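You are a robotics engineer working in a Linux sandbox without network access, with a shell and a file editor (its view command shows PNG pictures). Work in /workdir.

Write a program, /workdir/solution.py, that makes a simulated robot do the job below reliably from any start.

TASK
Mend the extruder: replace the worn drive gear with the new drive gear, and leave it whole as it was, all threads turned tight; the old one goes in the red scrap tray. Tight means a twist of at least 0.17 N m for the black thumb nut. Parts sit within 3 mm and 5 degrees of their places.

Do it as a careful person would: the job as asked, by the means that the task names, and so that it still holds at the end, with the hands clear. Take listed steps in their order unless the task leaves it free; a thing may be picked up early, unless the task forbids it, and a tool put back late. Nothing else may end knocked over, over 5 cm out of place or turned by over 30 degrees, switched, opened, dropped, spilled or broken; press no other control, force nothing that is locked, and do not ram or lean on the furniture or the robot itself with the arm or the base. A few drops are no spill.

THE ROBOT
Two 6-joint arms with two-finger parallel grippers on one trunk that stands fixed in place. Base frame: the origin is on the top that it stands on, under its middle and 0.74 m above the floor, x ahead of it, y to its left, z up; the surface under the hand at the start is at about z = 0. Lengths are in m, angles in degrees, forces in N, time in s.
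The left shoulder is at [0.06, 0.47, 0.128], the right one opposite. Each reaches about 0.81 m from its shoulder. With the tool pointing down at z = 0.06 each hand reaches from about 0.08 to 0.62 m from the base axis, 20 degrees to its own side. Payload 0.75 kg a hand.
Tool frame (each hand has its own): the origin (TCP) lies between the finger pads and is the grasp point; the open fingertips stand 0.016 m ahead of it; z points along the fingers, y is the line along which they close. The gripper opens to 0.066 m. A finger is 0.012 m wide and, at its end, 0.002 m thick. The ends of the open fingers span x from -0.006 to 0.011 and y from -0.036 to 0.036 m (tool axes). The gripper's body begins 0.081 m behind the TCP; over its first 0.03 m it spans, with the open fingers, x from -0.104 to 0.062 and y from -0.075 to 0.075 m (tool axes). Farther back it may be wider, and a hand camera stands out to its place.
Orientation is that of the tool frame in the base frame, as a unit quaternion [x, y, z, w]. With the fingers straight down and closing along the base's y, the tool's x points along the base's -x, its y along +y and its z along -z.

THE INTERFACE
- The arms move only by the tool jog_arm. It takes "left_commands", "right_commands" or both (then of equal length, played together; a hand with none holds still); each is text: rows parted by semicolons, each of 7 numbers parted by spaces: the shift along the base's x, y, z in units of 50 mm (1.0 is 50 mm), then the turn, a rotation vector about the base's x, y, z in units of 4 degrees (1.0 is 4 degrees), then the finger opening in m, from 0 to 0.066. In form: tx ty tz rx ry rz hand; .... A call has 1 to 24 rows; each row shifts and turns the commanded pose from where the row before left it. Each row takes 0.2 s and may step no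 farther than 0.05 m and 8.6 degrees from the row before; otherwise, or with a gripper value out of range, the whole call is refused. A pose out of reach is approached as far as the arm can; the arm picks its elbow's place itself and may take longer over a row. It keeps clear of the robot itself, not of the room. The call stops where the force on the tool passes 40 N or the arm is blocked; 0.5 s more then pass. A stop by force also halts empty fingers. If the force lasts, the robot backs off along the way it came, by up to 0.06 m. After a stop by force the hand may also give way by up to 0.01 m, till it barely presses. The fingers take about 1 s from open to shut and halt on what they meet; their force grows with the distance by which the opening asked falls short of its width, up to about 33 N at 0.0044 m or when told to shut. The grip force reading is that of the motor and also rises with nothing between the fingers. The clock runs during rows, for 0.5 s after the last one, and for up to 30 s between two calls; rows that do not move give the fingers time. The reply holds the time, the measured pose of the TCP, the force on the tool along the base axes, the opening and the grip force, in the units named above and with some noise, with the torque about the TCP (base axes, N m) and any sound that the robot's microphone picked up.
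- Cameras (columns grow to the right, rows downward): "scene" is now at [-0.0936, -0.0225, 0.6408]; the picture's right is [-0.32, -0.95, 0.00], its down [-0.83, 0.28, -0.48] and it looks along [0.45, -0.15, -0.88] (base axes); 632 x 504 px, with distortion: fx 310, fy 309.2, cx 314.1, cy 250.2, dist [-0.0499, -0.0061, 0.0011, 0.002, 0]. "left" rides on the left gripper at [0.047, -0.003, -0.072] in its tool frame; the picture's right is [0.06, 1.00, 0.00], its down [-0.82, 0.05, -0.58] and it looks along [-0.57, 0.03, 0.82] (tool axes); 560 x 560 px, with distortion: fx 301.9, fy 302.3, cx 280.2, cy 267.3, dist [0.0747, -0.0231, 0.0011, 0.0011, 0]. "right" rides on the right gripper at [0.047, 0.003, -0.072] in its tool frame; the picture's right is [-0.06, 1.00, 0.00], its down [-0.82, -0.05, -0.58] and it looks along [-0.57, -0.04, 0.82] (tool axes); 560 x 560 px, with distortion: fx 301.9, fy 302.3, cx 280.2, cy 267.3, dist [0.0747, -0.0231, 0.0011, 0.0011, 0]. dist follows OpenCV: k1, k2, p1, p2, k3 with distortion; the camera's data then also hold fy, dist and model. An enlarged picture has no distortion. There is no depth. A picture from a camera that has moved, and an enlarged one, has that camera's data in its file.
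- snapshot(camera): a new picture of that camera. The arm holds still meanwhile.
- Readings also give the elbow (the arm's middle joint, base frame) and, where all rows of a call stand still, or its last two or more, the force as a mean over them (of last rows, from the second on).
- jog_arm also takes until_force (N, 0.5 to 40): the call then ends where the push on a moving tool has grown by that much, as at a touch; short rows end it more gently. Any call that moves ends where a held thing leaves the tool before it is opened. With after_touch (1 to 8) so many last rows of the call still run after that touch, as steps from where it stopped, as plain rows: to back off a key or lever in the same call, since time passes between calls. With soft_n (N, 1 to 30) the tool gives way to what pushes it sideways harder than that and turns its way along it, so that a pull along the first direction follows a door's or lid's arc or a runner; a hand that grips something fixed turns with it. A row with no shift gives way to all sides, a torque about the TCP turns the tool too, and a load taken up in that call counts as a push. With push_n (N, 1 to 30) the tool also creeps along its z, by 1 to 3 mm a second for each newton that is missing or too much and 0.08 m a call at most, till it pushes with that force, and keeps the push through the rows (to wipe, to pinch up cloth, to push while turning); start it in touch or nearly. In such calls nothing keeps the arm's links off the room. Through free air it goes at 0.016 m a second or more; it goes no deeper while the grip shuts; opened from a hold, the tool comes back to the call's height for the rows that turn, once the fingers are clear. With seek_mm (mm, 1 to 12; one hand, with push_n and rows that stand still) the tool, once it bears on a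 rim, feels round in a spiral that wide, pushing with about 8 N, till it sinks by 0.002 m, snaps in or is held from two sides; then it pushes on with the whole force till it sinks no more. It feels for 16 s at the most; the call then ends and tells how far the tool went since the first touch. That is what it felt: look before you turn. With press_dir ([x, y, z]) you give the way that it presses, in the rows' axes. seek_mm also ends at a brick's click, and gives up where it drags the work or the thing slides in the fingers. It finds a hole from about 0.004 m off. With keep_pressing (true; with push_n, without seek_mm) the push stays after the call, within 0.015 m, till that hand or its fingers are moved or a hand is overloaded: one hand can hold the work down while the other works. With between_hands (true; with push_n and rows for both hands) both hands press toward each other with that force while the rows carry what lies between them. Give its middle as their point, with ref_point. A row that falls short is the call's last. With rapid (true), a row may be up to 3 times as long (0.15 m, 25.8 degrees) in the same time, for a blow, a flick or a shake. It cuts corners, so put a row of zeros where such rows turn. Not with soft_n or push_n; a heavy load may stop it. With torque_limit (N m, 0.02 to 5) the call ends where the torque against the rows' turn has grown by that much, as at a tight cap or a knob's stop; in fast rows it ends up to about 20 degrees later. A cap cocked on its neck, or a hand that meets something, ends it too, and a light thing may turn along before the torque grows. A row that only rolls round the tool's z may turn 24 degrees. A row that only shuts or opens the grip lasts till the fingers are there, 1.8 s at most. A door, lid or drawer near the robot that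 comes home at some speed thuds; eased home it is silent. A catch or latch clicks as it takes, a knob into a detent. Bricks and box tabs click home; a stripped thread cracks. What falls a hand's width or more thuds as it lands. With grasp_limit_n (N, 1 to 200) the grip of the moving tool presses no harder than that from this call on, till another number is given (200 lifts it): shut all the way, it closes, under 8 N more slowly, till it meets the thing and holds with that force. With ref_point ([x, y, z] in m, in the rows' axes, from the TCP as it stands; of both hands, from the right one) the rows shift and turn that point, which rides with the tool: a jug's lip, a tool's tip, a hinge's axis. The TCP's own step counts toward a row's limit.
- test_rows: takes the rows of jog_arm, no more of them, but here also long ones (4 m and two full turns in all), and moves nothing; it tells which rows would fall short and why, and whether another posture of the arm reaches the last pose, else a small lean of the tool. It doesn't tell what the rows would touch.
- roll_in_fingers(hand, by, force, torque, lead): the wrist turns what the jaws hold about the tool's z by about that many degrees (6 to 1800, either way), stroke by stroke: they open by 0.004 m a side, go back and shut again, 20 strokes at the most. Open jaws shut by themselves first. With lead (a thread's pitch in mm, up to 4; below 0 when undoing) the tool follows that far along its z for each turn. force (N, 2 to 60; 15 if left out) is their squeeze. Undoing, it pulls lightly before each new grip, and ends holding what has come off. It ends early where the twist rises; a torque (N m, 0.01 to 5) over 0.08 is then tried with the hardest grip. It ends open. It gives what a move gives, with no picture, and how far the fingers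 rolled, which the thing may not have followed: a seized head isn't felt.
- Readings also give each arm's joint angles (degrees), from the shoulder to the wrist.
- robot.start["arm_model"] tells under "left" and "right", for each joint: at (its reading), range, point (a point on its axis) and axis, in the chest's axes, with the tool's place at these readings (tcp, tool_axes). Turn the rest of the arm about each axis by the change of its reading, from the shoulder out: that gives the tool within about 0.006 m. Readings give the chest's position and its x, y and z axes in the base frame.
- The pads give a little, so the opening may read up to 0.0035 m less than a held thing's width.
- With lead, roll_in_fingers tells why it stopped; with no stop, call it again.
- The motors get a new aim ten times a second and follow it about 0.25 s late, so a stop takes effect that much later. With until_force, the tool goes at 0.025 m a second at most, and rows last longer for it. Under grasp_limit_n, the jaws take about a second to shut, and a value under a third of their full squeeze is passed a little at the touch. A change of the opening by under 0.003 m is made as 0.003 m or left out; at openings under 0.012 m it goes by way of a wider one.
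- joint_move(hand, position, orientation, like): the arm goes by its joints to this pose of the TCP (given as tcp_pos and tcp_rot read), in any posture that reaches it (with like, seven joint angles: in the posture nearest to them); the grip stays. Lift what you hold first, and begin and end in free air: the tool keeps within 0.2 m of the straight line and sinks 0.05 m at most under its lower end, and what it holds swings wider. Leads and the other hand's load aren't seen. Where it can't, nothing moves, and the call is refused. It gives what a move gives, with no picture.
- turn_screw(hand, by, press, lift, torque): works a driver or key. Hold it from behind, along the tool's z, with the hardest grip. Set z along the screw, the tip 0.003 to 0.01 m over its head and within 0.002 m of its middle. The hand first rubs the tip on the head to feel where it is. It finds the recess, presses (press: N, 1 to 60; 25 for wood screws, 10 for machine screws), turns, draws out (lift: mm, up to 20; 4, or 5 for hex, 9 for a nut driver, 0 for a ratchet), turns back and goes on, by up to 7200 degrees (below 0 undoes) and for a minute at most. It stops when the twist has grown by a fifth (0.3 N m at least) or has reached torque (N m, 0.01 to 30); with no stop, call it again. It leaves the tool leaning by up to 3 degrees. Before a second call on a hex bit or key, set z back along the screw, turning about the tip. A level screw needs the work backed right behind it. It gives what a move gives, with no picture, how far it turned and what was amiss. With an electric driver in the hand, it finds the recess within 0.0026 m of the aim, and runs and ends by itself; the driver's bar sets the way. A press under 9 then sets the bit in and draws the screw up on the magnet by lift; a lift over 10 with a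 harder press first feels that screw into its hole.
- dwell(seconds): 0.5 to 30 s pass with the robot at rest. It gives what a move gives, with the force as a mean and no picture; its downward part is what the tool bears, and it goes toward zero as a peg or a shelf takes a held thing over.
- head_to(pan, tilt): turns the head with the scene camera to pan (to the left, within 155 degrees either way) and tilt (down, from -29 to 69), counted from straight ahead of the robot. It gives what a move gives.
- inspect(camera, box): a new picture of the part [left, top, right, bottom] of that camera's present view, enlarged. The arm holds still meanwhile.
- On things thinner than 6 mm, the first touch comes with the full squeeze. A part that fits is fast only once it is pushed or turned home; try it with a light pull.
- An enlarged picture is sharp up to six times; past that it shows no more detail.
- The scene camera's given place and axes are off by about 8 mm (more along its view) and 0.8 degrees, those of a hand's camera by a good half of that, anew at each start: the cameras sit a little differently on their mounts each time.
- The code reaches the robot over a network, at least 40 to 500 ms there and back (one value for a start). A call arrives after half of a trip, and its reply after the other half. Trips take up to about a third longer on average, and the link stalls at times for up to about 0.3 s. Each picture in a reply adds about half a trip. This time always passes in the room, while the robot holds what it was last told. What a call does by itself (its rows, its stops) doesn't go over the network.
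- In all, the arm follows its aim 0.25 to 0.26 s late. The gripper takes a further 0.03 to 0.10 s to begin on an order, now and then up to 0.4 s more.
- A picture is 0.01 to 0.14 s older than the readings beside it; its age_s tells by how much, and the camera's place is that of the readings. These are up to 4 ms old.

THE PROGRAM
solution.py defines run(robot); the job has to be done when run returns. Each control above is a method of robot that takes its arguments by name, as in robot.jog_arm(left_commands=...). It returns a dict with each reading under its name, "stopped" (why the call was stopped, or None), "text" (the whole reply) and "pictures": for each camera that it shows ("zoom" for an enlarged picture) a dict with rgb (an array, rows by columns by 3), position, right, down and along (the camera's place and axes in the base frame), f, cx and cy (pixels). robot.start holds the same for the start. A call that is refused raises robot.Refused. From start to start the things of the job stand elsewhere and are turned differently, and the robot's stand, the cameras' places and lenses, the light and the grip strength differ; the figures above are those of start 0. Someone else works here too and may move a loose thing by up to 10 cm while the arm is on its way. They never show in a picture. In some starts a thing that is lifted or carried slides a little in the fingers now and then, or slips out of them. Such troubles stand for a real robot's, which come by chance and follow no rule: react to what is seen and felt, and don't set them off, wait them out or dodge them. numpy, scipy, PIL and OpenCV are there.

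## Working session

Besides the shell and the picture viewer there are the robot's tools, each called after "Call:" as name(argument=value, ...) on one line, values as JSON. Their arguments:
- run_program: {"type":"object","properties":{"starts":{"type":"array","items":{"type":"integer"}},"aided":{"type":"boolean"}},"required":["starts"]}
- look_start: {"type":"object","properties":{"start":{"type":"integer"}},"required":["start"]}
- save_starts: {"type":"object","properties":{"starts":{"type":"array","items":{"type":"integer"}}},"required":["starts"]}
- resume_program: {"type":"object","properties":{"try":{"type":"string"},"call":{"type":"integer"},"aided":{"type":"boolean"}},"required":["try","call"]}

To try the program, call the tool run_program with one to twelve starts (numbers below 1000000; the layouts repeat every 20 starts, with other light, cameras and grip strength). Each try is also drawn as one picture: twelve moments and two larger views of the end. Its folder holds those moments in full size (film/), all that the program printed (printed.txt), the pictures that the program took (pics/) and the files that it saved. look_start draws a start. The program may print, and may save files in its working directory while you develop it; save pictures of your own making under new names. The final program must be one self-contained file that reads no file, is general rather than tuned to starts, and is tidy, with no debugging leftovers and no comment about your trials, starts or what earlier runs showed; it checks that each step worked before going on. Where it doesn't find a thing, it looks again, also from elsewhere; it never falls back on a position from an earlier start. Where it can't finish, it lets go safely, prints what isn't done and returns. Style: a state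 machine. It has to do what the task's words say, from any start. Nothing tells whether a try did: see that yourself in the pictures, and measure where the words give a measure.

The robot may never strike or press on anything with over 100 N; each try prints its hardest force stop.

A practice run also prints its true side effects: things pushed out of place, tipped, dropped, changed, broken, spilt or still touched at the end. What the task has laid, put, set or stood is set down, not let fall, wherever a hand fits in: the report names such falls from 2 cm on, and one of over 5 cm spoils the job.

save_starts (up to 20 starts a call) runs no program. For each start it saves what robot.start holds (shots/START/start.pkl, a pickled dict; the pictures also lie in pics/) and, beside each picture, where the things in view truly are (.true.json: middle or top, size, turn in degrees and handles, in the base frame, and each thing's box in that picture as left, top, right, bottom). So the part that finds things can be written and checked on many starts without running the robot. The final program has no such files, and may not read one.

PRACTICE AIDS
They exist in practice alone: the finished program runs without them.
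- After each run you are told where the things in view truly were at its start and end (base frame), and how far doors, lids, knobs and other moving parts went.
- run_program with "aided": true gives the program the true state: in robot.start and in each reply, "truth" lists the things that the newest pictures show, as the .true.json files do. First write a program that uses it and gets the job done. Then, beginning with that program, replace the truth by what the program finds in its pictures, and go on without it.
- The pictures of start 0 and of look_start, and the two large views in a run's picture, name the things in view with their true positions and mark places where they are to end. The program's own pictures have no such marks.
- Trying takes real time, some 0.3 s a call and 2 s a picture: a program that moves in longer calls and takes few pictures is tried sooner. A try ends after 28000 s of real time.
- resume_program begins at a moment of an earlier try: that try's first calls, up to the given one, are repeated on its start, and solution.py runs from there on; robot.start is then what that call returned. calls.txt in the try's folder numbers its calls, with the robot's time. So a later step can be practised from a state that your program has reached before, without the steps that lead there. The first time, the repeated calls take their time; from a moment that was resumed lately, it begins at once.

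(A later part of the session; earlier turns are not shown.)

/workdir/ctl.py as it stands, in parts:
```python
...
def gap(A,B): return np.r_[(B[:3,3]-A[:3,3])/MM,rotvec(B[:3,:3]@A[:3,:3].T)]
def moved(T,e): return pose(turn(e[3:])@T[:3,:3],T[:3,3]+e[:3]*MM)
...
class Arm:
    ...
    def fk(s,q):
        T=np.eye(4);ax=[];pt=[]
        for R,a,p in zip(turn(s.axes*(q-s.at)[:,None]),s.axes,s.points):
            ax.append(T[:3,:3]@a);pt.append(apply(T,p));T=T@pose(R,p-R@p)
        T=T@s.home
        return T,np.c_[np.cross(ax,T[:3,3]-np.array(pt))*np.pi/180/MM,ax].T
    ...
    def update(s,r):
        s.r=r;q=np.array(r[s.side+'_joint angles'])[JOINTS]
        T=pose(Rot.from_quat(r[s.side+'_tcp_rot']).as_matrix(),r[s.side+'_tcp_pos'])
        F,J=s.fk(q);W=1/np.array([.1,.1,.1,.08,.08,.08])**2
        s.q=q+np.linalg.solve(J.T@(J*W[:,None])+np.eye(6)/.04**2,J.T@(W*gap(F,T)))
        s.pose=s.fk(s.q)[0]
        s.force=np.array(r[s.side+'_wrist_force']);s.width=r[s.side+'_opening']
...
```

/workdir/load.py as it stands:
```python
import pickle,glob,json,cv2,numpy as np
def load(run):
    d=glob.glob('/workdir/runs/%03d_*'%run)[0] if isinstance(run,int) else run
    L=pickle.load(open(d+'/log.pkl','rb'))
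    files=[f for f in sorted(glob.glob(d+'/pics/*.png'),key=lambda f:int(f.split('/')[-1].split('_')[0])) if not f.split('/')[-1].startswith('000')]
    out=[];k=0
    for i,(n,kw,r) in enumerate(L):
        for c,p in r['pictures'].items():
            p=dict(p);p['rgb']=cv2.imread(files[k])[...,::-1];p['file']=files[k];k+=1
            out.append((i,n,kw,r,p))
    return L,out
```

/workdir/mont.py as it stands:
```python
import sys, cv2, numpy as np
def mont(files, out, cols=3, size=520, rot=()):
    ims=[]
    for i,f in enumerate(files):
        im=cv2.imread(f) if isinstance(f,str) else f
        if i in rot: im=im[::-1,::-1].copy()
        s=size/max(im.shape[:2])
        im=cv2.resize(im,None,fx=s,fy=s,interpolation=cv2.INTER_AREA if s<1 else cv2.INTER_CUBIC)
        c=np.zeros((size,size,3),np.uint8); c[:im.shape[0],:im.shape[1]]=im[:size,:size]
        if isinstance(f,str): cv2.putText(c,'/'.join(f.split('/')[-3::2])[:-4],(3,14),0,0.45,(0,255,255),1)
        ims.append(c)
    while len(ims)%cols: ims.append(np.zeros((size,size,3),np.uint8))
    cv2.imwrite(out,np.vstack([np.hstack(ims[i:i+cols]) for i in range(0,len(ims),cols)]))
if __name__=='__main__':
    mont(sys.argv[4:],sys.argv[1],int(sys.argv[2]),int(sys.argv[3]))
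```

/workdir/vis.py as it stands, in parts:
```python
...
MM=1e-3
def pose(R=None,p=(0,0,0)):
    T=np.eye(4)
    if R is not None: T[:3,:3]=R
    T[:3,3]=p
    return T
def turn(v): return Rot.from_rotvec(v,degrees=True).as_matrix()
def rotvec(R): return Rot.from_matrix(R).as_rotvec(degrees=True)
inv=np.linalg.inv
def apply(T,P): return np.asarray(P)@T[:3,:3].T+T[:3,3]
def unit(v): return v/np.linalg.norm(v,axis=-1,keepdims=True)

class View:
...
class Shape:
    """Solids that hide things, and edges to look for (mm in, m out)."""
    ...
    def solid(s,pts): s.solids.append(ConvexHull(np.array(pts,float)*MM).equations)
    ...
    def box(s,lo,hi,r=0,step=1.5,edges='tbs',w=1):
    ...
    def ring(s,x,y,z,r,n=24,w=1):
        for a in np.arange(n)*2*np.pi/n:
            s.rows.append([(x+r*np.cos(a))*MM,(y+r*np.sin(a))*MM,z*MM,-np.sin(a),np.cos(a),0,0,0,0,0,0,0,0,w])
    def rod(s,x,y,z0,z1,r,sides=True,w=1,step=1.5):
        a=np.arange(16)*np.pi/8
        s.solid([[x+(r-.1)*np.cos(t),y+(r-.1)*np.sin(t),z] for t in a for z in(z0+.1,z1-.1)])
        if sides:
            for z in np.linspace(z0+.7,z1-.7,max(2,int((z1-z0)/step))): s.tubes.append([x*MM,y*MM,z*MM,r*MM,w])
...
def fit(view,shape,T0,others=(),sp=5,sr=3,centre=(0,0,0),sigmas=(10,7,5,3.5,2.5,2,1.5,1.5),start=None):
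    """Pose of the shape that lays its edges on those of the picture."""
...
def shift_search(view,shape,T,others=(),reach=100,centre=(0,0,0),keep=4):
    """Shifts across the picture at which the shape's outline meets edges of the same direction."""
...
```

```bash
cd /workdir; cat > an6.py <<'EOF'
from calib import *; from load import *; from mont import mont
exec(open('ctl.py').read())
from scipy.optimize import least_squares
import json,types
np.set_printoptions(precision=2, suppress=True, linewidth=160)
L,pics=load(4)
Ts=pickle.load(open('tmp/Ts4.pkl','rb'))
st=pickle.load(open('shots/1/start.pkl','rb'))
A=Arm(types.SimpleNamespace(robot=types.SimpleNamespace(start=st)),'right')
e=[t for t in json.load(open(glob.glob('shots/1/pics/*scene*.true.json')[0]))['things'] if t['name']=='extruder'][0]
T00=pose(turn([0,0,e['yaw']]),[*e['centre'][:2],0])
D=[];k=0
for i,n,kw,r,p in pics:
    if n!='inspect': continue
    j=i
    while 'right_tcp_pos' not in L[j][2]: j-=1
    A.update(L[j][2]);v=View(p)
    D.append((A.q.copy(),inv(A.pose)@v.pose,inv(v.pose)@Ts[k]));k+=1
    print(A.q,(inv(A.pose)@v.pose)[:3,3]*1e3)
def res(x,show=False):
    out=[]
    for q,C,X in D:
        T=A.fk(q+x[:6])[0]@moved(C,x[6:12])@X
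        T=T@pose(None,[0,0,.08]);g=gap(T00@pose(None,[0,0,.08]),T)
        out+=list(g/[.5,.5,.5,.2,.2,.2])
        if show: print(g)
    return np.r_[out,x[:6]/3,x[6:9]/4,x[9:12]/.5]
res(np.zeros(12),True)
s=least_squares(res,np.zeros(12));print(s.x);res(s.x,True)
print(np.sqrt(np.diag(inv(s.jac.T@s.jac))))
EOF
python3 an6.py
```

```text
[69.21 30.32 61.03  0.   89.2  75.19] [ 47.77   2.02 -71.81]
[69.18 30.36 60.91  0.29 89.22 30.39] [ 48.18   2.78 -71.57]
[ 69.14  30.58  60.61   0.37  89.82 -15.  ] [ 48.17   3.12 -71.9 ]
[ 69.14  30.84  60.4    0.41  90.17 -59.81] [ 47.82   3.45 -71.75]
[  69.15   30.88   60.21    0.01   90.31 -104.8 ] [ 47.4    3.43 -71.69]
[ 69.08  31.98  48.77   0.6  100.28 -15.09] [ 48.01   3.12 -71.92]
[69.25 32.03 48.95  0.03 99.83 74.8 ] [ 47.63   2.28 -72.05]
[ 69.44  32.04  48.64  -0.4  100.61 165.  ] [ 46.88   2.33 -72.32]
[ 69.41  31.96  59.29  -0.38  90.81 164.99] [ 46.82   2.36 -71.93]
[ 69.42  31.93  60.21  -0.28  89.9  120.59] [ 47.12   2.17 -72.08]
[  0.08 -12.43  -3.86  -1.3    3.9   -3.62]
[ -1.33 -11.08  -4.22  -0.81   4.27  -3.54]
[ -3.16 -11.48  -3.98  -0.79   4.68  -3.63]
[ -4.12 -12.76  -3.77  -0.98   5.26  -3.63]
[ -3.88 -14.61  -3.38  -1.52   5.49  -3.64]
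[ -7.29 -11.98  -2.94  -0.94   4.9   -2.85]
[ -3.11 -13.01  -4.1   -1.29   3.98  -2.86]
[ -4.64 -16.9   -3.83  -2.19   4.47  -2.97]
[ -0.42 -15.65  -3.59  -2.18   4.36  -3.6 ]
[  1.17 -14.13  -3.59  -1.89   4.06  -3.78]
[ 2.47 -0.34  0.08 -3.91 -2.71 -0.97  0.19 -0.87 -1.4   0.2   0.67 -0.02]
[ 0.08 -0.09  0.06  0.01 -0.09  0.01]
[ 0.13  0.16 -0.24  0.05 -0.03  0.06]
[ 0.05 -0.03 -0.07 -0.02 -0.15 -0.05]
[ 0.06  0.11  0.01  0.1   0.01 -0.03]
[ 0.11  0.01  0.27  0.08  0.15 -0.01]
[-0.36 -0.23  0.68 -0.16  0.11  0.01]
[-0.09  0.1  -0.4   0.02  0.03  0.06]
[-0.26  0.24 -0.31 -0.02 -0.01 -0.03]
[ 0.04 -0.17 -0.08 -0.02 -0.13  0.06]
[ 0.25 -0.12  0.08 -0.03  0.01 -0.08]
[0.04 0.09 0.33 0.06 0.33 0.5  0.24 0.47 1.77 0.06 0.06 0.49]
```

```bash
cd /workdir; cat > an7.py <<'EOF'
from load import *
np.set_printoptions(precision=2, suppress=True, linewidth=200)
L=pickle.load(open('runs/012_start2/log.pkl','rb'))
prev=None;rows=[]
for i,(n,kw,r) in enumerate(L):
    d=r['dev']['right']
    if prev is not None and n!='inspect' and L[i+1][2]['dev'] if i+1<len(L) else False:
        aim=L[i+1][2]['dev']['right']['aim']
        print(i,'dq',(d['q']-prev),'aim-q',aim-d['q'],r['right_wrist_force'],r['t'])
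    prev=d['q']
EOF
python3 an7.py | head -50; python3 - <<'EOF'
import pickle
L=pickle.load(open('/workdir/runs/012_start2/log.pkl','rb'))
print(L[5][1]);print(L[5][2]['text'])
EOF
```

```text
1 dq [-0.   -0.01 -0.01  0.    0.    0.  ] aim-q [-0.02 -0.8  -0.45  0.05  0.11 -0.02] [-4.1, -7.4, -6.5] 1.7
2 dq [-0.    0.03 -0.11 -0.    0.07 -0.  ] aim-q [-0.02 -0.84 -0.34  0.06  0.04 -0.01] [-4.0, -6.3, -5.0] 5.0
3 dq [ -2.94  27.41 -16.37  -0.29 -11.29 -90.  ] aim-q [-0.11 -1.95 -0.65  0.14  0.25 -0.01] [15.5, 23.5, 6.2] 9.3
4 dq [-0.11  0.28 -0.89  0.1   0.42  0.2 ] aim-q [-0.07 -2.46 -0.1   0.07 -0.07  0.14] [15.9, 24.7, 5.2] 11.3
5 dq [-0.03 -0.09  0.18  0.13 -0.03 -0.31] aim-q [ 0.12 -2.52 -0.22 -0.07 -0.01  0.08] [13.4, 21.6, 3.7] 13.4
7 dq [ 0.02 -0.05  0.69 -0.02 -0.59  0.  ] aim-q [ 0.11 -2.69  0.29 -0.17 -0.48  0.44] [15.9, 24.5, 6.0] 15.1
9 dq [-0.02 -0.55 -0.4  -0.2   0.58  0.43] aim-q [-0.09 -2.4   0.26  0.01 -0.39  0.02] [11.3, 17.0, 4.8] 17.4
10 dq [-0.04  0.47 -0.06  0.09  0.06 -0.41] aim-q [-0.06 -2.82  0.36  0.04 -0.48  0.04] [17.6, 25.6, 5.3] 19.5
12 dq [ 0.01 -0.06  0.54  0.   -0.58  0.19] aim-q [-0.04 -2.96  1.03  0.03 -0.98  0.18] [14.1, 23.5, 6.4] 21.2
14 dq [-0.04  1.17 -3.89 -0.01  1.92 -0.01] aim-q [-0.08 -2.04  0.42  0.02 -0.49 -0.18] [11.6, 19.5, 7.5] 23.5
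15 dq [-0.02  1.19  0.33 -0.02 -0.36 -0.  ] aim-q [-0.06 -2.9   0.16  0.04 -0.15 -0.19] [17.8, 28.6, 5.4] 25.6
17 dq [-0.01 -0.11  0.54  0.03 -0.46 -0.  ] aim-q [-0.03 -3.27  0.87  0.03 -0.77 -0.2 ] [17.7, 27.3, 5.7] 27.1
19 dq [ 0.27 -3.3   4.61  0.02 -1.76  0.33] aim-q [ 0.25 -2.77 -0.01  0.01 -0.08  0.2 ] [18.0, 26.4, 6.0] 29.2
20 dq [ 0.1  -0.07 -0.63 -0.2   0.42  0.08] aim-q [ 0.19 -2.83  0.59  0.12 -0.48  0.12] [16.4, 24.5, 5.0] 31.2
22 dq [ 0.05 -0.12  1.59  0.   -1.29 -0.2 ] aim-q [ 0.16 -2.77  0.19  0.23 -0.24 -0.01] [17.7, 25.8, 4.9] 33.1
24 dq [ 0.27 -0.47  0.2  -0.01 -0.02  0.29] aim-q [ 0.26 -2.48 -0.44  0.26  0.37  0.37] [16.9, 25.8, 5.6] 35.5
25 dq [ 0.01 -0.01 -0.92  0.13  0.88  0.  ] aim-q [ 0.27 -2.48  0.46  0.15 -0.47  0.4 ] [14.0, 20.6, 5.7] 37.5
27 dq [ 0.01  0.49  1.59  0.05 -1.3   0.  ] aim-q [ 0.27 -0.46 -0.02  0.11 -0.2   0.42] [-2.2, -3.5, 1.8] 39.8
29 dq [-0.42  0.09 -2.49  0.04  1.81 -0.39] aim-q [-0.02 -2.47  0.1   0.07 -0.34 -0.03] [15.5, 24.9, 5.9] 42.1
30 dq [-0.01  0.16  0.56 -0.11 -0.45 -0.  ] aim-q [ 0.22 -2.49 -0.46  0.06  0.09  0.35] [18.0, 27.1, 7.0] 44.2
32 dq [ 0.01 -0.07  0.66 -0.   -0.61  0.  ] aim-q [ 0.21 -2.42 -0.02  0.19 -0.32  0.35] [15.9, 22.9, 4.9] 46.1
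34 dq [-0.02  1.17 -5.6   0.19  3.08  0.08] aim-q [ 0.21 -1.59  0.68  0.   -0.68  0.24] [9.0, 13.8, 7.9] 48.4
35 dq [ 0.02  1.08  0.4  -0.08 -0.08 -0.29] aim-q [ 0.19 -1.77  0.43 -0.04 -0.63  0.16] [11.7, 17.3, 7.7] 50.5
37 dq [ 0.   -0.02  1.85 -0.03 -1.76  0.38] aim-q [ 0.19 -1.87 -0.16 -0.01 -0.    0.15] [14.4, 20.7, 5.3] 52.4
39 dq [-0.19 -0.31  0.24  0.01  0.65 -0.58] aim-q [-0.03 -2.65  0.25 -0.02 -0.38  0.2 ] [16.4, 26.2, 5.6] 54.7
40 dq [-0.02 -0.16 -0.76 -0.08  0.52  0.3 ] aim-q [ 0.02 -2.75  0.98  0.06 -0.9   0.24] [14.5, 23.9, 5.5] 56.8
42 dq [ 0.02 -0.1   1.75 -0.01 -1.56  0.01] aim-q [ 0.21 -2.86  0.45  0.19 -0.42  0.21] [17.5, 25.0, 5.4] 58.5
44 dq [-0.03 -0.09 -1.01  0.1   0.79 -0.02] aim-q [ 0.3  -2.78  0.28  0.1  -0.22  0.31] [16.3, 23.4, 4.4] 60.8
45 dq [ 0.03 -0.09 -0.05  0.01  0.15  0.01] aim-q [ 0.27 -2.81  0.32  0.07 -0.35  0.31] [17.7, 24.8, 5.3] 62.9
47 dq [-0.01 -0.16  1.26  0.   -1.   -0.  ] aim-q [ 0.28 -2.83  0.25  0.04 -0.41  0.31] [18.2, 26.3, 6.0] 64.6
49 dq [ 0.11 -0.45 -0.66 -0.11  0.82  0.1 ] aim-q [ 0.27 -2.65  0.19  0.08 -0.32  0.3 ] [16.6, 24.9, 5.9] 66.9
50 dq [ 0.   -0.04  0.3   0.1  -0.19  0.  ] aim-q [ 0.27 -2.61 -0.11  0.09 -0.14  0.3 ] [18.8, 26.1, 5.7] 69.0
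52 dq [-0.   -0.08  1.18  0.   -1.03 -0.  ] aim-q [ 0.28 -2.68 -0.13  0.06 -0.16  0.3 ] [18.4, 26.7, 5.0] 70.7
54 dq [ 0.02 -0.02 -1.12  0.01  0.79  0.  ] aim-q [ 0.27 -2.5  -0.2  -0.04  0.08  0.32] [16.1, 25.7, 5.0] 73.0
55 dq [-0.   -0.07  0.07 -0.02  0.05 -0.  ] aim-q [ 0.28 -2.43 -0.28 -0.02  0.05  0.32] [17.5, 25.4, 5.0] 75.1
57 dq [ 0.04 -0.02  0.66 -0.13 -0.72  0.01] aim-q [ 0.24 -0.43  0.23  0.11 -0.28  0.31] [3.7, 4.4, 6.8] 77.0
59 dq [-0.1   0.19 -1.14  0.11  0.97 -0.  ] aim-q [ 0.01 -2.29 -0.41  0.11  0.12 -0.09] [15.6, 26.0, 6.2] 79.3
60 dq [-0.   -0.04  0.21  0.02 -0.18 -0.3 ] aim-q [ 0.27 -2.22 -0.64  0.09  0.31  0.21] [16.7, 25.2, 5.6] 81.4
62 dq [ 0.01  0.06  0.7   0.09 -0.73  0.  ] aim-q [ 0.26 -0.31 -0.17 -0.01 -0.02  0.54] [3.2, 5.5, 5.5] 83.3
64 dq [ 0.01 -0.   -0.99 -0.08  0.91  0.  ] aim-q [ 0.31 -2.47 -0.04 -0.02  0.03  0.62] [16.1, 23.4, 6.5] 85.6
65 dq [ 0.05 -0.01  0.49 -0.1  -0.19  0.39] aim-q [ 0.26 -2.45 -0.52  0.08  0.23  0.24] [14.7, 21.6, 4.9] 87.6
67 dq [-0.02 -0.06  0.8   0.02 -0.83 -0.18] aim-q [ 0.28 -2.4  -0.16  0.17  0.01  0.08] [15.1, 24.1, 5.3] 89.5
69 dq [-0.18 -0.03 -1.59  0.1   1.34 -0.11] aim-q [ 0.03 -2.32  0.01  0.07 -0.11  0.03] [12.8, 21.6, 6.0] 91.8
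70 dq [ 0.    0.03 -0.21 -0.1   0.27 -0.  ] aim-q [ 0.28 -2.25  0.23  0.07 -0.37  0.35] [14.7, 21.5, 7.3] 93.9
72 dq [ 0.04  0.13  1.56  0.08 -1.49  0.01] aim-q [ 0.24 -0.29 -0.11  0.06  0.04  0.35] [3.2, 5.3, 6.3] 96.2
{'right_commands': '-0.0020 0.0460 0.0600 0.1060 -0.0740 0.1110 0.0660;-0.0150 -0.0160 0.1590 0.0260 -0.0200 0.0230 0.0660;-0.0150 -0.0230 -0.0780 -0.1210 0.0790 -0.0000 0.0660;0.0010 0.0020 -0.0600 -0.0000 0.0000 -0.0000 0.0660;0.0020 0.0020 -0.0600 -0.0000 0.0000 -0.0000 0.0660;0.0000 0.0000 0.0000 0.0000 0.0000 0.0000 0.0660;0.0000 0.0000 0.0000 0.0000 0.0000 0.0000 0.0660'}
t: 13.4
left_tcp_pos: [0.1981, 0.3314, 0.2028]
left_tcp_rot: [0.5, 0.866, -0.002, 0.009]
left_wrist_force: [3.4, -5.8, 1.4]
left_mean force: [4.09, -5.56, 1.32]
left_wrist_torque: [-0.13, -0.09, 0.03]
left_opening: 0.0661
left_grasp_force: 0.1
left_joint angles: [45.1, -31.9, 0.0, 124.1, 0.0, 86.8, -15.0]
left_elbow: [-0.016, 0.5459, 0.4141]
right_tcp_pos: [0.3565, -0.0172, 0.1385]
right_tcp_rot: [-0.69, 0.724, 0.001, -0.002]
right_wrist_force: [13.4, 21.6, 3.7]
right_mean force: [15.38, 22.82, 4.78]
right_wrist_torque: [-0.24, 0.17, -0.04]
right_opening: 0.0661
right_grasp_force: 0.0
right_joint angles: [56.7, 41.4, 0.0, 43.9, 0.1, 95.0, -30.5]
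right_elbow: [0.193, -0.2672, 0.314]
right joints allow a turn about the tool's z of: [200.0, -140.0]
chest position: [-0.0002, -0.0001, 0.128]
chest axes: [[1.0, 0.0, 0.0], [0.0, 1.0, 0.0], [0.0, 0.0, 1.0]]
head pan, tilt: [-11.1, 52.0]
```

```bash
cd /workdir; cat > an8.py <<'EOF'
import sys,pickle,numpy as np
np.set_printoptions(precision=2, suppress=True, linewidth=220)
L=pickle.load(open(sys.argv[1]+'/log.pkl','rb'))
pq=pp=None
for i,(n,kw,r) in enumerate(L):
    if 'right_tcp_pos' not in r: continue
    q=r['dev']['right']['q'] if 'dev' in r else np.array(r['right_joint angles'])[[0,1,3,4,5,6]];p=np.array(r['right_tcp_pos'])*1e3
    if pq is not None and 'right_commands' in kw and int(sys.argv[2])<=i<int(sys.argv[3]):
        R=np.array([[float(x) for x in row.split()] for row in kw['right_commands'].split(';')])
        print(i,len(R),R[:,:6].sum(0)*[50,50,50,4,4,4],'dp',p-pp,'dq',q-pq)
    pq,pp=q,p
print(len(L),pq)
EOF
for r in 008 009 010 011; do echo $r; python3 an8.py runs/${r}_start2 6 22; done
```

```text
008
6 4 [-0.19  0.14  0.    0.    0.    0.03] dp [-0.9 -0.5  0.3] dq [ 0.01 -0.   -0.05  0.09  0.31  0.08]
7 4 [-0.19  0.14  0.    0.    0.    0.03] dp [1.1 0.6 0.2] dq [-0.01 -0.01 -0.02 -0.12 -0.3  -0.19]
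8 4 [-0.19  0.14  0.    0.    0.    0.03] dp [-0.8 -0.3  0.2] dq [ 0.   -0.02 -0.    0.12  0.2  -0.  ]
9 4 [-0.19  0.14  0.    0.    0.    0.03] dp [0.7 0.5 0. ] dq [ 0.01  0.01 -0.01 -0.1  -0.21  0.  ]
10 4 [-0.19  0.14  0.    0.    0.    0.03] dp [-0.7  0.2  0.4] dq [ 0.06 -0.05  0.01  0.07  0.04  0.01]
11 4 [-0.19  0.14  0.    0.    0.    0.03] dp [-0.4  0.5  0.2] dq [ 0.08 -0.01 -0.02 -0.01 -0.01  0.1 ]
12 4 [-0.19  0.14  0.    0.    0.    0.03] dp [-0.4  0.2 -0.1] dq [ 0.01  0.05 -0.06  0.11  0.1  -0.  ]
13 4 [-0.19  0.14  0.    0.    0.    0.03] dp [0.7 0.1 0.2] dq [ 0.02 -0.01 -0.02 -0.19 -0.12 -0.22]
14 4 [-0.19  0.14  0.    0.    0.    0.03] dp [-0.8  0.   0. ] dq [ 0.04 -0.01  0.01  0.08  0.12  0.09]
15 4 [-0.19  0.14  0.    0.    0.    0.03] dp [0.4 0.  0. ] dq [-0.   -0.01  0.   -0.09 -0.05  0.  ]
16 4 [-0.19  0.14  0.    0.    0.    0.03] dp [-0.6 -0.4  0.2] dq [ 0.   -0.01 -0.01  0.08  0.22 -0.  ]
17 4 [ 6.22 -4.81  0.    0.    0.   -1.  ] dp [ 4.6 -2.7  0.2] dq [-0.65 -0.03 -0.   -0.08 -0.2  -0.05]
18 4 [ 0.19 -0.15  0.   -0.   -0.   -0.03] dp [ 0.3 -1.4  0.2] dq [-0.18 -0.03  0.01  0.1   0.24  0.06]
19 4 [ 0.18 -0.15  0.   -0.   -0.   -0.03] dp [ 0.8  0.  -0.2] dq [-0.08  0.02 -0.   -0.01 -0.13  0.01]
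20 4 [ 0.19 -0.15  0.   -0.   -0.   -0.03] dp [ 0.6 -0.5  0. ] dq [-0.14  0.    0.    0.1   0.01 -0.19]
21 4 [ 0.18 -0.15  0.   -0.   -0.   -0.03] dp [-0.2 -0.7 -0.1] dq [ 0.   -0.01  0.04 -0.09  0.13  0.  ]
215 [51.02 39.86 40.1   0.51 99.98  5.9 ]
009
6 5 [-0.2   0.1   0.    0.    0.    0.03] dp [-0.7  0.4  0. ] dq [ 0.04  0.02 -0.03  0.13  0.05 -0.29]
7 5 [-0.15  0.15  0.    0.    0.    0.03] dp [ 0.3 -0.2  0.2] dq [ 0.   -0.02 -0.   -0.11 -0.01  0.21]
8 5 [-0.2   0.15  0.    0.    0.    0.03] dp [-0.1  0.2  0. ] dq [-0.01  0.01 -0.01  0.09 -0.   -0.14]
9 5 [-0.2   0.15  0.    0.    0.    0.03] dp [0.  0.2 0. ] dq [ 0.03 -0.03  0.04 -0.02 -0.09  0.32]
10 5 [-0.2   0.15  0.    0.    0.    0.03] dp [0.5 0.6 0.3] dq [ 0.   -0.05  0.02 -0.02 -0.25 -0.31]
11 5 [-0.15  0.15  0.    0.    0.    0.03] dp [-0.9 -0.7  0. ] dq [ 0.02  0.02 -0.03  0.03  0.38  0.19]
12 5 [-0.2   0.15  0.    0.    0.    0.03] dp [-0.4  0.9  0.2] dq [ 0.07  0.01 -0.06  0.09 -0.08 -0.17]
13 5 [-0.2   0.1   0.    0.    0.    0.03] dp [-0.1  0.5  0.1] dq [ 0.01 -0.05  0.07  0.09 -0.19  0.1 ]
14 5 [-0.2   0.15  0.    0.    0.    0.03] dp [ 0.3 -0.3 -0.1] dq [ 0.03  0.    0.01 -0.18 -0.   -0.3 ]
15 5 [-0.2   0.15  0.    0.    0.    0.03] dp [-0.1  0.2  0. ] dq [ 0.05 -0.02  0.03 -0.04 -0.08  0.17]
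16 5 [-0.15  0.15  0.    0.    0.    0.03] dp [-0.3  0.   0. ] dq [-0.02 -0.01  0.01  0.08  0.03  0.02]
17 4 [ 6.25 -4.8   0.    0.    0.   -1.  ] dp [ 5.6 -4.  -0.2] dq [-0.89  0.03 -0.02  0.05 -0.03 -0.4 ]
18 5 [ 0.15 -0.15  0.    0.    0.   -0.03] dp [-0.4 -1.   0.1] dq [ 0.02 -0.01 -0.   -0.15  0.29  0.4 ]
19 5 [ 0.2  -0.15  0.    0.    0.   -0.03] dp [0.6 0.2 0. ] dq [-0.06 -0.04  0.04  0.06 -0.21  0.31]
20 5 [ 0.2  -0.15  0.    0.    0.   -0.03] dp [ 0.1 -0.1  0. ] dq [-0.08 -0.02  0.04  0.13 -0.03 -0.18]
21 5 [ 0.15 -0.15  0.    0.    0.   -0.03] dp [ 0.3 -0.3  0. ] dq [-0.01 -0.03  0.04 -0.1  -0.06 -0.42]
215 [51.7  40.11 42.29 -0.09 97.78  6.89]
010
6 1 [0. 0. 0. 0. 0. 0.] dp [0. 0. 0.] dq [0. 0. 0. 0. 0. 0.]
7 1 [0. 0. 0. 0. 0. 0.] dp [0. 0. 0.] dq [0. 0. 0. 0. 0. 0.]
8 1 [0. 0. 0. 0. 0. 0.] dp [0. 0. 0.] dq [ 0.    0.02 -0.03 -0.    0.02 -0.  ]
9 1 [0. 0. 0. 0. 0. 0.] dp [ 0.   0.  -0.1] dq [-0.    0.01  0.    0.   -0.    0.  ]
10 1 [0. 0. 0. 0. 0. 0.] dp [0. 0. 0.] dq [0. 0. 0. 0. 0. 0.]
11 1 [0. 0. 0. 0. 0. 0.] dp [0. 0. 0.] dq [0. 0. 0. 0. 0. 0.]
12 3 [0. 0. 0. 0. 0. 0.] dp [-0.8 -0.6 -0.3] dq [ 0.02 -0.03  0.12  0.02  0.16 -0.2 ]
13 3 [0. 0. 0. 0. 0. 0.] dp [ 0.2 -0.5  0.2] dq [-0.01  0.   -0.04 -0.11  0.13 -0.08]
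14 3 [0. 0. 0. 0. 0. 0.] dp [0.6 0.3 0.1] dq [-0.02  0.03 -0.08 -0.02 -0.1   0.08]
15 3 [0. 0. 0. 0. 0. 0.] dp [-0.4  0.4  0.1] dq [ 0.01  0.04 -0.1   0.12  0.08 -0.18]
16 3 [0. 0. 0. 0. 0. 0.] dp [ 0.   0.6 -1.6] dq [ 0.01 -0.02  0.34  0.09 -0.45  0.29]
17 3 [0. 0. 0. 0. 0. 0.] dp [ 0.4  0.  -0.1] dq [ 0.   -0.01  0.04 -0.09 -0.07 -0.21]
18 3 [0. 0. 0. 0. 0. 0.] dp [-0.1  0.   0. ] dq [ 0.01 -0.02  0.04  0.   -0.04  0.21]
19 3 [0. 0. 0. 0. 0. 0.] dp [-0.1  0.   0. ] dq [ 0.    0.02 -0.03  0.02  0.07 -0.18]
20 3 [0. 0. 0. 0. 0. 0.] dp [ 0.2  0.2 -0.2] dq [ 0.   -0.    0.05 -0.01 -0.15 -0.  ]
21 3 [0. 0. 0. 0. 0. 0.] dp [ 0.2 -0.1 -0.8] dq [-0.02 -0.06  0.25 -0.01 -0.18 -0.  ]
84 [51.06 41.09 44.85  0.69 94.56  6.4 ]
011
0 None
```

```bash
cd /workdir; cat >> an6.py <<'EOF'
print('constant C');D=[(q,D[1][1],X) for q,C,X in D]
s=least_squares(res,np.zeros(12));print(s.x,s.cost);res(s.x,True)
print(moved(D[0][1],s.x[6:12])[:3,3]*1e3)
for h in('left','right'):
  for k in range(0,20,3):
    st=pickle.load(open('shots/%d/start.pkl'%k,'rb'));A=Arm(types.SimpleNamespace(robot=types.SimpleNamespace(start=st)),h)
    C=inv(A.pose)@View(st['pictures'][h]).pose;print(h,C[:3,3]*1e3,rotvec(C[:3,:3]),A.at,A.home[:3,3],A.points[1])
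EOF
python3 an6.py | tail -27
```

```text
constant C
[ 2.48 -0.49  0.4  -3.89 -2.83 -0.94 -0.49 -0.87 -2.06  0.16  0.62 -0.02] 8.720159326845561
[ 0.06 -0.06  0.17 -0.   -0.1  -0.01]
[ 0.22 -0.01  0.12  0.07 -0.01  0.04]
[ 0.05 -0.11 -0.07 -0.04 -0.14 -0.07]
[-0.11  0.23  0.19  0.14  0.04 -0.03]
[-0.02  0.06  0.4   0.11  0.11 -0.03]
[-0.36 -0.21  0.7  -0.16  0.13  0.04]
[-0.12 -0.02 -0.49 -0.02  0.01  0.07]
[-0.04  0.18 -0.71 -0.06 -0.   -0.04]
[ 0.2  -0.08 -0.19  0.01 -0.14  0.06]
[ 0.13 -0.04 -0.15 -0.03  0.02 -0.04]
[ 47.69   1.91 -73.63]
left [ 46.83  -2.52 -71.1 ] [-27.95 -26.51  83.63] [ 50.01   7.16  72.45   0.   101.04  49.91] [0.31 0.17 0.27] [0.06 0.47 0.13]
left [ 47.96  -2.45 -70.7 ] [-28.14 -26.43  83.52] [ 51.06  13.52  65.27  -0.06 101.96  50.97] [0.32 0.14 0.26] [0.06 0.47 0.13]
left [ 48.07  -3.04 -70.92] [-28.09 -26.56  83.58] [40.74  8.47 78.35  0.14 94.06 40.8 ] [0.36 0.21 0.23] [0.06 0.47 0.13]
left [ 46.98  -2.54 -71.02] [-28.18 -26.34  83.47] [51.34 14.39 70.09  0.   96.29 51.26] [0.33 0.14 0.23] [0.06 0.47 0.13]
left [ 47.12  -3.7  -70.62] [-28.13 -26.44  83.72] [39.13  1.33 87.24  0.04 92.   39.  ] [0.34 0.24 0.23] [0.06 0.47 0.13]
left [ 48.26  -2.64 -70.64] [-28.07 -26.6   83.65] [ 60.43  19.27  54.58   0.11 106.78  60.29] [0.28 0.09 0.28] [0.06 0.47 0.13]
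left [ 47.94  -2.18 -70.74] [-28.12 -26.5   83.67] [50.52  9.39 77.12 -0.04 94.26 50.45] [0.32 0.16 0.23] [0.06 0.47 0.13]
right [ 47.97   2.23 -71.85] [-26.67 -28.61  90.21] [ 51.39  15.5   62.91   0.01 102.28  51.28] [ 0.33 -0.13  0.26] [ 0.06 -0.47  0.13]
right [ 46.89   2.64 -72.  ] [-26.97 -28.46  90.12] [ 51.96  19.38  55.02   0.04 106.28  51.9 ] [ 0.33 -0.12  0.27] [ 0.06 -0.47  0.13]
right [ 47.38   3.44 -72.1 ] [-26.87 -28.57  90.2 ] [ 61.1   25.76  42.51   0.02 112.49  60.94] [ 0.28 -0.07  0.28] [ 0.06 -0.47  0.13]
right [ 47.89   2.64 -71.73] [-26.94 -28.37  90.04] [ 52.99  23.04  57.19   0.   100.59  52.86] [ 0.34 -0.1   0.23] [ 0.06 -0.47  0.13]
right [ 48.46   2.93 -72.16] [-26.88 -28.51  90.3 ] [ 53.81  28.21  48.82   0.03 103.84  53.72] [ 0.35 -0.08  0.23] [ 0.06 -0.47  0.13]
right [ 46.64   3.08 -71.99] [-26.81 -28.7   90.24] [ 49.58   3.41  76.8   -0.01 100.36  49.51] [ 0.3  -0.19  0.28] [ 0.06 -0.47  0.13]
right [ 47.09   2.4  -71.87] [-26.91 -28.52  90.2 ] [50.19  7.4  79.78  0.03 93.56 50.05] [ 0.31 -0.17  0.23] [ 0.06 -0.47  0.13]
```

```bash
cd /workdir; cp ctl.py ctl_old.py; cat > models.py <<'EOF'
def at(x=0,y=0,z=0): return pose(None,np.array([x,y,z])*MM)
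def body_shape():
    s=Shape()
    s.box((-65,-50,0),(65,50,12),r=1.3,step=3)
    s.box((-31,-21,53),(31,21,58),r=1.1)
    s.box((-27.3,-27.3,12),(27.3,27.3,22.7))
    s.box((-21,-21,8),(21,21,53),edges='')
    for x in(-15.5,15.5):
        for y in(-15.5,15.5): s.ring(x,y,58.7,2.35,12)
    return s
def cover_shape():
    s=Shape();s.box((-34,-15,0),(34,15,10))
    for x in(-24,0,24): s.ring(x,0,10,3.25)
    return s
def nut_shape():
    s=Shape();s.rod(0,0,5,14.3,12.2,sides=False);s.ring(0,0,14.4,11.85,48);s.ring(0,0,14.4,3.3)
    return s
def finger_shape(opening):
    s=Shape()
    for side in(-1,1):
        flip=np.array([1,side,1]);y=opening/MM/2-.05
        a,b,c=np.array([7.54,y,16]),np.array([-2.54,y,16]),np.array([7.54,y+1.6,16])
        inner,outer=np.array([-7.8,2.2,-22]),np.array([4,10.5,-22])
        s.line(a*flip,b*flip,step=.6,trim=.6);s.line(a*flip,c*flip,step=.4,trim=.3)
        s.line(b*flip,(b+inner)*flip,step=1,trim=1);s.line(c*flip,(c+.7*outer)*flip,step=1,trim=1)
        s.solid(np.array([a,b,c,b+2.5*inner,c+2.5*outer,a+2.5*np.array([4,2.2,-22]),b+2.5*np.array([-7.8,10.5,-22])])*flip+[0,.1*side,-.1])
    return s
def joined(*parts):
    s=Shape()
    for part,T in parts:
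        p=T[:3,3]
        s.solids+=[np.c_[E[:,:3],E[:,3]-E[:,:3]@p] for E in part.solids]
        s.rows+=[[*(np.array(row[:3])+p),*row[3:]] for row in part.rows]
        s.tubes+=[[*(np.array(row[:3])+p),*row[3:]] for row in part.tubes]
    return s
BODY,COVER,NUT=body_shape(),cover_shape(),nut_shape()
SEAT={'gear':at(0,0,58),'cover':at(0,0,79),'nut':at(24,0,89)}
EOF
cat > ctl.py <<'EOF'
JOINTS=[0,1,3,4,5,6]
UNITS=np.array([50,50,50,4,4,4.])
def gap(A,B): return np.r_[(B[:3,3]-A[:3,3])/MM,rotvec(B[:3,:3]@A[:3,:3].T)]
def moved(T,e): return pose(turn(e[3:])@T[:3,:3],T[:3,3]+e[:3]*MM)
def downward(heading,lean=0): return turn([0,0,heading])@turn([0,180-lean,0])
def shifted(T,v): return pose(T[:3,:3],T[:3,3]+v)
def raised(T,mm): return shifted(T,[0,0,mm*MM])
def heading(T): return np.degrees(np.arctan2(T[1,0]-T[0,1],T[0,0]+T[1,1]))
def upright(x,y,z,yaw): return pose(turn([0,0,yaw]),[x,y,z])
def spread(*sigmas): return np.diag(np.square(np.hstack(sigmas).astype(float)))
def correct(x,cov,H,error,noise):
    G=cov@H.T@inv(H@cov@H.T+noise)
    return x+G@error,cov-G@H@cov
MIDDLE=at(0,0,80)
class Arm:
    def __init__(s,link,side):
        s.link=link;s.side=side;st=link.robot.start;m=st['arm_model'][side]
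        chest=np.array(st['chest position'])
        s.at,s.range=np.array(m['at'])[JOINTS],np.array(m['range'])[JOINTS]
        s.points,s.axes=np.array(m['point'])[JOINTS]+chest,unit(np.array(m['axis'])[JOINTS])
        s.home=pose(Rot.from_matrix(np.array(m['tool_axes']).T).as_matrix(),m['tcp']+chest)
        s.opening=0.066
        s.lag=np.array([0,-1,-.2,0,0,0, .1,1.15,.3,0,0,0])
        s.cov=spread(.08,.4,.3,.1,.1,.15, .05,.3,.15,0,0,0)
        s.cal=np.zeros(15);s.cal_cov=spread(2,1.5,1.5,2.5,2.5,2.5, 3,3,3,.4,.4,.4, 500,500,90)
        s.q=s.at;s.update(st);s.cmd=s.fk(s.q)[0];s.aim=s.q.copy()
        s.mount=inv(s.cmd)@View(st['pictures'][side]).pose
    def fk(s,q):
        T=np.eye(4);ax=[];pt=[]
        for R,a,p in zip(turn(s.axes*(q-s.at)[:,None]),s.axes,s.points):
            ax.append(T[:3,:3]@a);pt.append(apply(T,p));T=T@pose(R,p-R@p)
        T=T@s.home
        return T,np.c_[np.cross(ax,T[:3,3]-np.array(pt))*np.pi/180/MM,ax].T
    @property
    def pose(s): return s.fk(s.q+s.cal[:6])[0]
    def ik(s,T,q,still=False):
        q=q.copy();damp=np.full(6,1e-4);damp[1]+=1e9*still
        for _ in range(40):
            F,J=s.fk(q+s.cal[:6]);e=gap(F,T)
            d=np.linalg.solve(J.T@J+np.diag(damp),J.T@e);q+=d/max(1,np.abs(d).max()/15)
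            q[2]=max(q[2],16)
            if np.abs(d).max()<1e-3: break
        return q
    def update(s,r):
        s.r=r;q=np.array(r[s.side+'_joint angles'])[JOINTS]
        T=pose(Rot.from_quat(r[s.side+'_tcp_rot']).as_matrix(),r[s.side+'_tcp_pos'])
        F,J=s.fk(q);W=1/np.array([.1,.1,.1,.08,.08,.08])**2
        q=q+np.linalg.solve(J.T@(J*W[:,None])+np.eye(6)/.04**2,J.T@(W*gap(F,T)))
        s.cal_cov[:6,:6]+=np.diag(np.array([.2,1,1,.5,.5,.5])*1e-3*np.abs(q-s.q)[:5].max())
        s.q=q;s.force=np.array(r[s.side+'_wrist_force']);s.width=r[s.side+'_opening']
    def send(s,aims,hold=2,**opt):
        rows=[];T=s.cmd
        for q in aims:
            N=s.fk(q)[0];e=gap(T,N);n=int(max(np.linalg.norm(e[:3])/49,np.linalg.norm(e[3:])/8.5))+1
            for k in range(n,0,-1):
                row=np.round(gap(T,N)/k/UNITS,3);rows.append(row);T=moved(T,row*UNITS)
        rows+=[np.zeros(6)]*hold
        for k in range(0,len(rows),24):
            text=';'.join(' '.join('%.4f'%v for v in(*row,s.opening)) for row in rows[k:k+24])
            r=s.link.call('jog_arm',**{s.side+'_commands':text},**opt)
            if r['stopped']: break
        if len(aims): s.aim=aims[-1].copy();s.cmd=T
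        return r
    def follow(s,qs,hold=2,learn=True,**opt):
        q0=q=s.q;b,w=s.lag[:6],np.maximum(s.lag[6:],0);way=np.clip((s.aim-q-b)/(w+1e-6),-1,1);aims=[];run=np.zeros(6)
        for qn in qs:
            d=qn-q;new=np.where(abs(d)>.02,np.sign(d),0);run=np.where(run*d<0,0,run)+d
            if np.abs((new-way)*w).max()>.4: aims.append(q+b+new*w)
            aims.append(qn+b+new*w);q=qn;way=new
        r=s.send(aims,hold,**opt)
        far=np.abs(s.q-q0)[:5].max()
        s.cov[:6,:6]+=spread(np.array([.3,1,.6,.3,.5,.5])*min(.4,.03+.01*far))
        if learn and not r['stopped']:
            Ji=inv(s.fk(s.q)[1]);H=np.c_[np.eye(6),np.diag(way)]
            loose=np.where(np.abs(run)>.15,.03,w+.03)
            s.lag,s.cov=correct(s.lag,s.cov,H,s.aim-s.q-H@s.lag,Ji@spread(.5,.5,.5,.2,.2,.2)@Ji.T+spread(loose))
        return r
    def anchor(s):
        q=s.q+s.lag[:6];T=s.fk(q)[0]
        T=pose(Rot.from_quat(np.round(Rot.from_matrix(T[:3,:3]).as_quat(),3)).as_matrix(),np.round(T[:3,3],3))
        r=s.link.call('joint_move',hand=s.side,position=T[:3,3].tolist(),orientation=Rot.from_matrix(T[:3,:3]).as_quat().tolist(),like=np.insert(q,2,0).tolist())
        F,J=s.fk(q);s.aim=q+np.linalg.solve(J,gap(F,T));s.cmd=T
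        return r
    def path(s,stops,step=25,turn_step=7,still=False):
        qs=[s.q];A=s.pose
        for T in stops:
            e=gap(A,T);n=int(max(np.linalg.norm(e[:3])/step,np.linalg.norm(e[3:])/turn_step))+1
            for k in range(1,n+1): qs.append(s.ik(moved(A,e*k/n),qs[-1],still))
            A=T
        return qs[1:]
    def line(s,*stops,step=25,**opt):
        qs=s.path(stops,step)
        if max(abs(q[1]-s.q[1]) for q in qs)<.4: qs=s.path(stops,step,still=True)
        return s.follow(qs,**opt)
    def settle(s,T,side=.6,height=1.2,tries=12):
        for k in range(tries):
            e=gap(s.pose,T)
            if np.hypot(*e[:2])<side and abs(e[2])<height and np.linalg.norm(e[3:])<1.2: break
            s.line(T)
        return k
    def grip(s,opening,rows=2,**opt):
        s.opening=opening
        return s.send([],rows,**opt)
    def camera(s,cal=None):
        cal=s.cal if cal is None else cal
        return s.fk(s.q+cal[:6])[0]@moved(s.mount,cal[6:12])
    def look(s,box=(140,0,420,280)):
        view=View(s.link.call('inspect',camera=s.side,box=list(box))['pictures']['zoom'])
        view.pose=s.camera();view.hand=[(finger_shape(s.width),s.pose)]
        return view
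    def learn(s,view,T,miss,noise):
        """T was seen in the view; miss(cal, T relative to the camera) would be zero if the calibration were right."""
        Z=inv(view.pose)@T;e=miss(s.cal,Z)
        H=np.array([(miss(s.cal+d,Z)-e)/1e-3 for d in 1e-3*np.eye(15)]).T
        s.cal,s.cal_cov=correct(s.cal,s.cal_cov,H,-e,noise)
        view.pose=s.camera();view.hand=[(finger_shape(s.width),s.pose)]
        return view.pose@Z
    def learn_fingers(s):
        view=s.look((140,110,420,390));M=view.hand[0][0];tip=at(2.5,0,16)
        fits=[fit(view,M,s.pose,sp=4,sr=.1,centre=s.mount[:3,3],start=S) for S in shift_search(view,M,s.pose,reach=80)]
        T,score,_=max(fits,key=lambda f:f[1])
        s.learn(view,T,lambda cal,Z:gap(tip,moved(s.mount,cal[6:12])@Z@tip)[:3],spread(.2,.2,.3))
        return score
    def learn_extruder(s,view,T):
        if not s.cal[12:].any(): s.cal[12:]=*T[:2,3]/MM,heading(T)
        for noise in(spread(.3,.3,.6,.12,.12,.1),):
            T=s.learn(view,T,lambda cal,Z:gap(upright(*cal[12:14]*MM,0,cal[14])@MIDDLE,s.camera(cal)@Z@MIDDLE),noise)
        return T
def locate(view,shape,T,others=(),centre=(0,0,.07),sp=20,sr=5,reach=150):
    fits=[fit(view,shape,T,others,sp,sr,centre,start=S) for S in [T]+shift_search(view,shape,T,others,reach,centre)]
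    return max(fits,key=lambda f:f[1])
EOF
cat > link.py <<'EOF'
import pickle,os
np.set_printoptions(precision=2, suppress=True, linewidth=160)
class Link:
    def __init__(s,robot):
        s.robot=robot;s.log=[];s.arms={h:Arm(s,h) for h in('left','right')}
    def call(s,name,**kw):
        r=getattr(s.robot,name)(**kw)
        for a in s.arms.values():
            if a.side+'_tcp_pos' in r: a.update(r)
        d={k:v for k,v in r.items() if k!='pictures'}
        d['pictures']={k:{a:b for a,b in v.items() if a!='rgb'} for k,v in r.get('pictures',{}).items()}
        d['dev']={h:dict(q=a.q,aim=a.aim,pose=a.pose,lag=a.lag,cal=a.cal.copy(),cam=a.camera(),width=a.width) for h,a in s.arms.items()}
        s.log.append((name,kw,d))
        return r
    def save(s):
        pickle.dump(s.log,open('log.pkl','wb'))
        pickle.dump({h:{k:v for k,v in vars(a).items() if k not in('link','r')} for h,a in s.arms.items()},open('arms.pkl','wb'))
def truth(r,name):
    for t in r.get('truth',[]):
        if t['name']==name: return t
def said(r): return ' | '.join(l for l in r['text'].split('\n') if not l.startswith(('left','right','chest','head')))
def run(robot):
    K=Link(robot)
    try: main(K)
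    finally: K.save()
EOF
cat > exp.py <<'EOF'
def main(K):
    A=K.arms['right'];L=K.arms['left']
    e=truth(K.robot.start,'extruder'); c=np.array(e['centre']); yaw=e['yaw'];E=upright(c[0],c[1],0,yaw)
    for a in (A,L): a.anchor()
    L.line(pose(downward(-60),[0.2,0.33,0.2]))
    print('fingers',A.learn_fingers(),A.cal[6:12])
    WHOLE=joined((BODY,at()),(COVER,SEAT['cover']),(NUT,SEAT['nut']))
    def see():
        v=A.look();T,sc,_=locate(v,WHOLE,E,v.hand);T=A.learn_extruder(v,T)
        print('%.2f'%sc,gap(upright(c[0],c[1],0,yaw)@MIDDLE,T@MIDDLE),A.cal[:12]);return T
    for h in(yaw+180,yaw+270,yaw+90):
        A.line(pose(downward(h),[c[0],c[1],.15]));E=see()
    G=pose(downward(yaw+90),apply(E@SEAT['nut'],[0,0,.0195]))@at(-2.5)
    A.line(raised(G,20));E=see()
    G=pose(downward(yaw+90),apply(E@SEAT['nut'],[0,0,.0195]))@at(-2.5)
    A.grip(.036);print(A.settle(raised(G,20),1,3));A.line(G,step=5);print(gap(A.pose,G),A.settle(G),gap(A.pose,G));see()
    r=A.grip(0,1);print(A.width,r['right_grasp_force'],gap(A.pose,G));see()
    for k in range(3):
        r=K.call('roll_in_fingers',hand='right',by=-360,force=25,lead=-1);print(said(r),A.width,gap(A.pose,G));v=A.look()
        print(truth(K.log[-1][2],'black thumb nut'))
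EOF
cat > mk.sh <<'EOF'
cat vis.py models.py ctl.py link.py ${1:-exp.py} > solution.py; python3 -c "import solution"
EOF
sh mk.sh
```

```text
(no output)
```

Call:
run_program(starts=[1], aided=true)

```text
start 1: the program ran to its end; ended at 218 s after 39 calls; force stops 0; side effects: ex cover is still touched; ex nut is still touched; picture: runs/013_start1/film.png
truly, at the start (base frame, m): extruder middle [0.238, 0.0, 0.051], turned -96.0 degrees; new drive gear middle [0.234, 0.17, 0.016], turned -86.0 degrees; extruder cover middle [0.238, 0.0, 0.084], turned -96.0 degrees; black thumb nut middle [0.236, -0.024, 0.096], turned -96.0 degrees; scrap top [0.24, -0.185, 0.004], turned -105.0 degrees; extruder leaflet middle [0.476, -0.073, 0.133], turned -90.0 degrees; red scrap tray middle [0.24, -0.185, 0.013], turned -105.0 degrees; blue parts tray middle [0.234, 0.17, 0.006], turned -86.0 degrees; teal refill coil middle [0.45, 0.42, 0.018], turned -172.0 degrees
truly, at the end (base frame, m): extruder middle [0.238, 0.0, 0.051], turned -96.0 degrees; new drive gear middle [0.234, 0.17, 0.016], turned -86.0 degrees; extruder cover middle [0.239, 0.0, 0.084], turned -96.0 degrees; black thumb nut middle [0.236, -0.024, 0.097], turned -66.0 degrees; worn drive gear middle [0.238, 0.0, 0.068], turned -96.0 degrees; scrap top [0.24, -0.185, 0.004], turned -105.0 degrees; red scrap tray middle [0.24, -0.185, 0.013], turned -105.0 degrees; blue parts tray middle [0.234, 0.17, 0.006], turned -86.0 degrees; extruder leaflet middle [0.476, -0.073, 0.133], turned -90.0 degrees; teal refill coil middle [0.45, 0.42, 0.018], turned -172.0 degrees
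fingers 0.9032367471267723 [ 0.1  -0.49 -2.08  0.01 -0.03  0.01]
0.46 [ 15.49 -26.11   0.74   0.01   0.    -3.48] [ 0.   -0.06  0.05 -4.24  0.59  0.07  0.04 -0.34 -2.11  0.11  0.01  0.01]
0.83 [ 53.29 -31.11   0.08  -0.71  -0.25 -14.39] [-5.29  0.35 -0.8  -2.83 -1.01  5.54 -4.67  1.07 -4.32  0.67  2.85  0.04]
0.75 [ 31.41 -17.63   0.72  -0.16   0.83  -9.45] [-1.66  0.45 -1.45 -3.97 -1.57  4.43 -2.65 -0.21 -3.44 -0.17  1.7  -0.02]
0.71 [ 81.45 -46.81   0.31  -0.02   0.56  -8.54] [-8.15 -1.49  2.02 -4.29 -2.97 -2.66 -2.31 -0.6  -3.28 -0.19  1.48 -0.22]
3
[ 0.71 -0.69 -2.2  -0.21 -0.09  0.07] 11 [ 0.13 -0.74 -0.77 -0.31  0.14  0.12]
0.70 [ 67.55 -40.45   0.7   -0.02   0.33  -7.84] [-6.19 -2.    2.84 -4.44 -3.48 -1.46 -2.18 -0.72 -3.22 -0.22  1.41 -0.19]
0.0238 33.0 [14.43 -6.1  -0.64 -0.1   0.38 -0.71]
0.67 [ 67.86 -40.62   0.51   0.03   0.19  -7.81] [-6.21 -2.01  2.91 -4.5  -3.56 -1.41 -2.13 -0.72 -3.19 -0.22  1.39 -0.19]
t: 127.9 | fingers rolled: -234.0 | strokes: 5 0.0659 [ 20.27  -4.12   2.08  -0.84   1.2  136.45]
{'name': 'black thumb nut', 'centre': [0.236, -0.024, 0.096], 'size': [0.025, 0.024, 0.014], 'yaw': 118.0, 'tilt': 0, 'foot_top_z': [0.089, 0.103]}
t: 178.9 | fingers rolled: -183.0 | strokes: 5 | stopped: the arm has no room for the strokes 0.0234 [ 15.3   -9.21   1.96  -1.37   1.76 116.5 ]
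{'name': 'black thumb nut', 'centre': [0.236, -0.024, 0.097], 'size': [0.025, 0.024, 0.014], 'yaw': -62.0, 'tilt': 0, 'foot_top_z': [0.09, 0.104]}
t: 217.8 | fingers rolled: -2.0 | strokes: 2 | stopped: the grip shut on nothing 0.0299 [ 18.93 -10.04   2.79  -2.03   2.3  114.4 ]
{'name': 'black thumb nut', 'centre': [0.236, -0.024, 0.097], 'size': [0.025, 0.024, 0.014], 'yaw': -64.0, 'tilt': 0, 'foot_top_z': [0.09, 0.104]}
```

```bash
cd /workdir; python3 mont.py tmp/a.png 5 380 $(ls runs/013_start1/pics/*zoom.png); cat runs/013_start1/calls.txt | cut -c1-150 | tail -30
```

```text
10 22.6 s jog_arm
11 22.7 s inspect
12 24.9 s jog_arm
13 25.0 s inspect
14 26.9 s jog_arm
15 28.3 s jog_arm
16 29.8 s jog_arm
17 31.1 s jog_arm
18 33.4 s jog_arm
19 34.8 s jog_arm
20 36.1 s jog_arm
21 37.4 s jog_arm
22 38.6 s jog_arm
23 39.9 s jog_arm
24 41.1 s jog_arm
25 42.4 s jog_arm
26 43.7 s jog_arm
27 45.2 s jog_arm
28 46.4 s jog_arm
29 47.7 s jog_arm
30 49.0 s jog_arm
31 49.1 s inspect
32 50.6 s jog_arm
33 50.7 s inspect
34 127.9 s roll_in_fingers
35 128.0 s inspect
36 178.9 s roll_in_fingers
37 179.1 s inspect
38 217.8 s roll_in_fingers
39 218.0 s inspect
```

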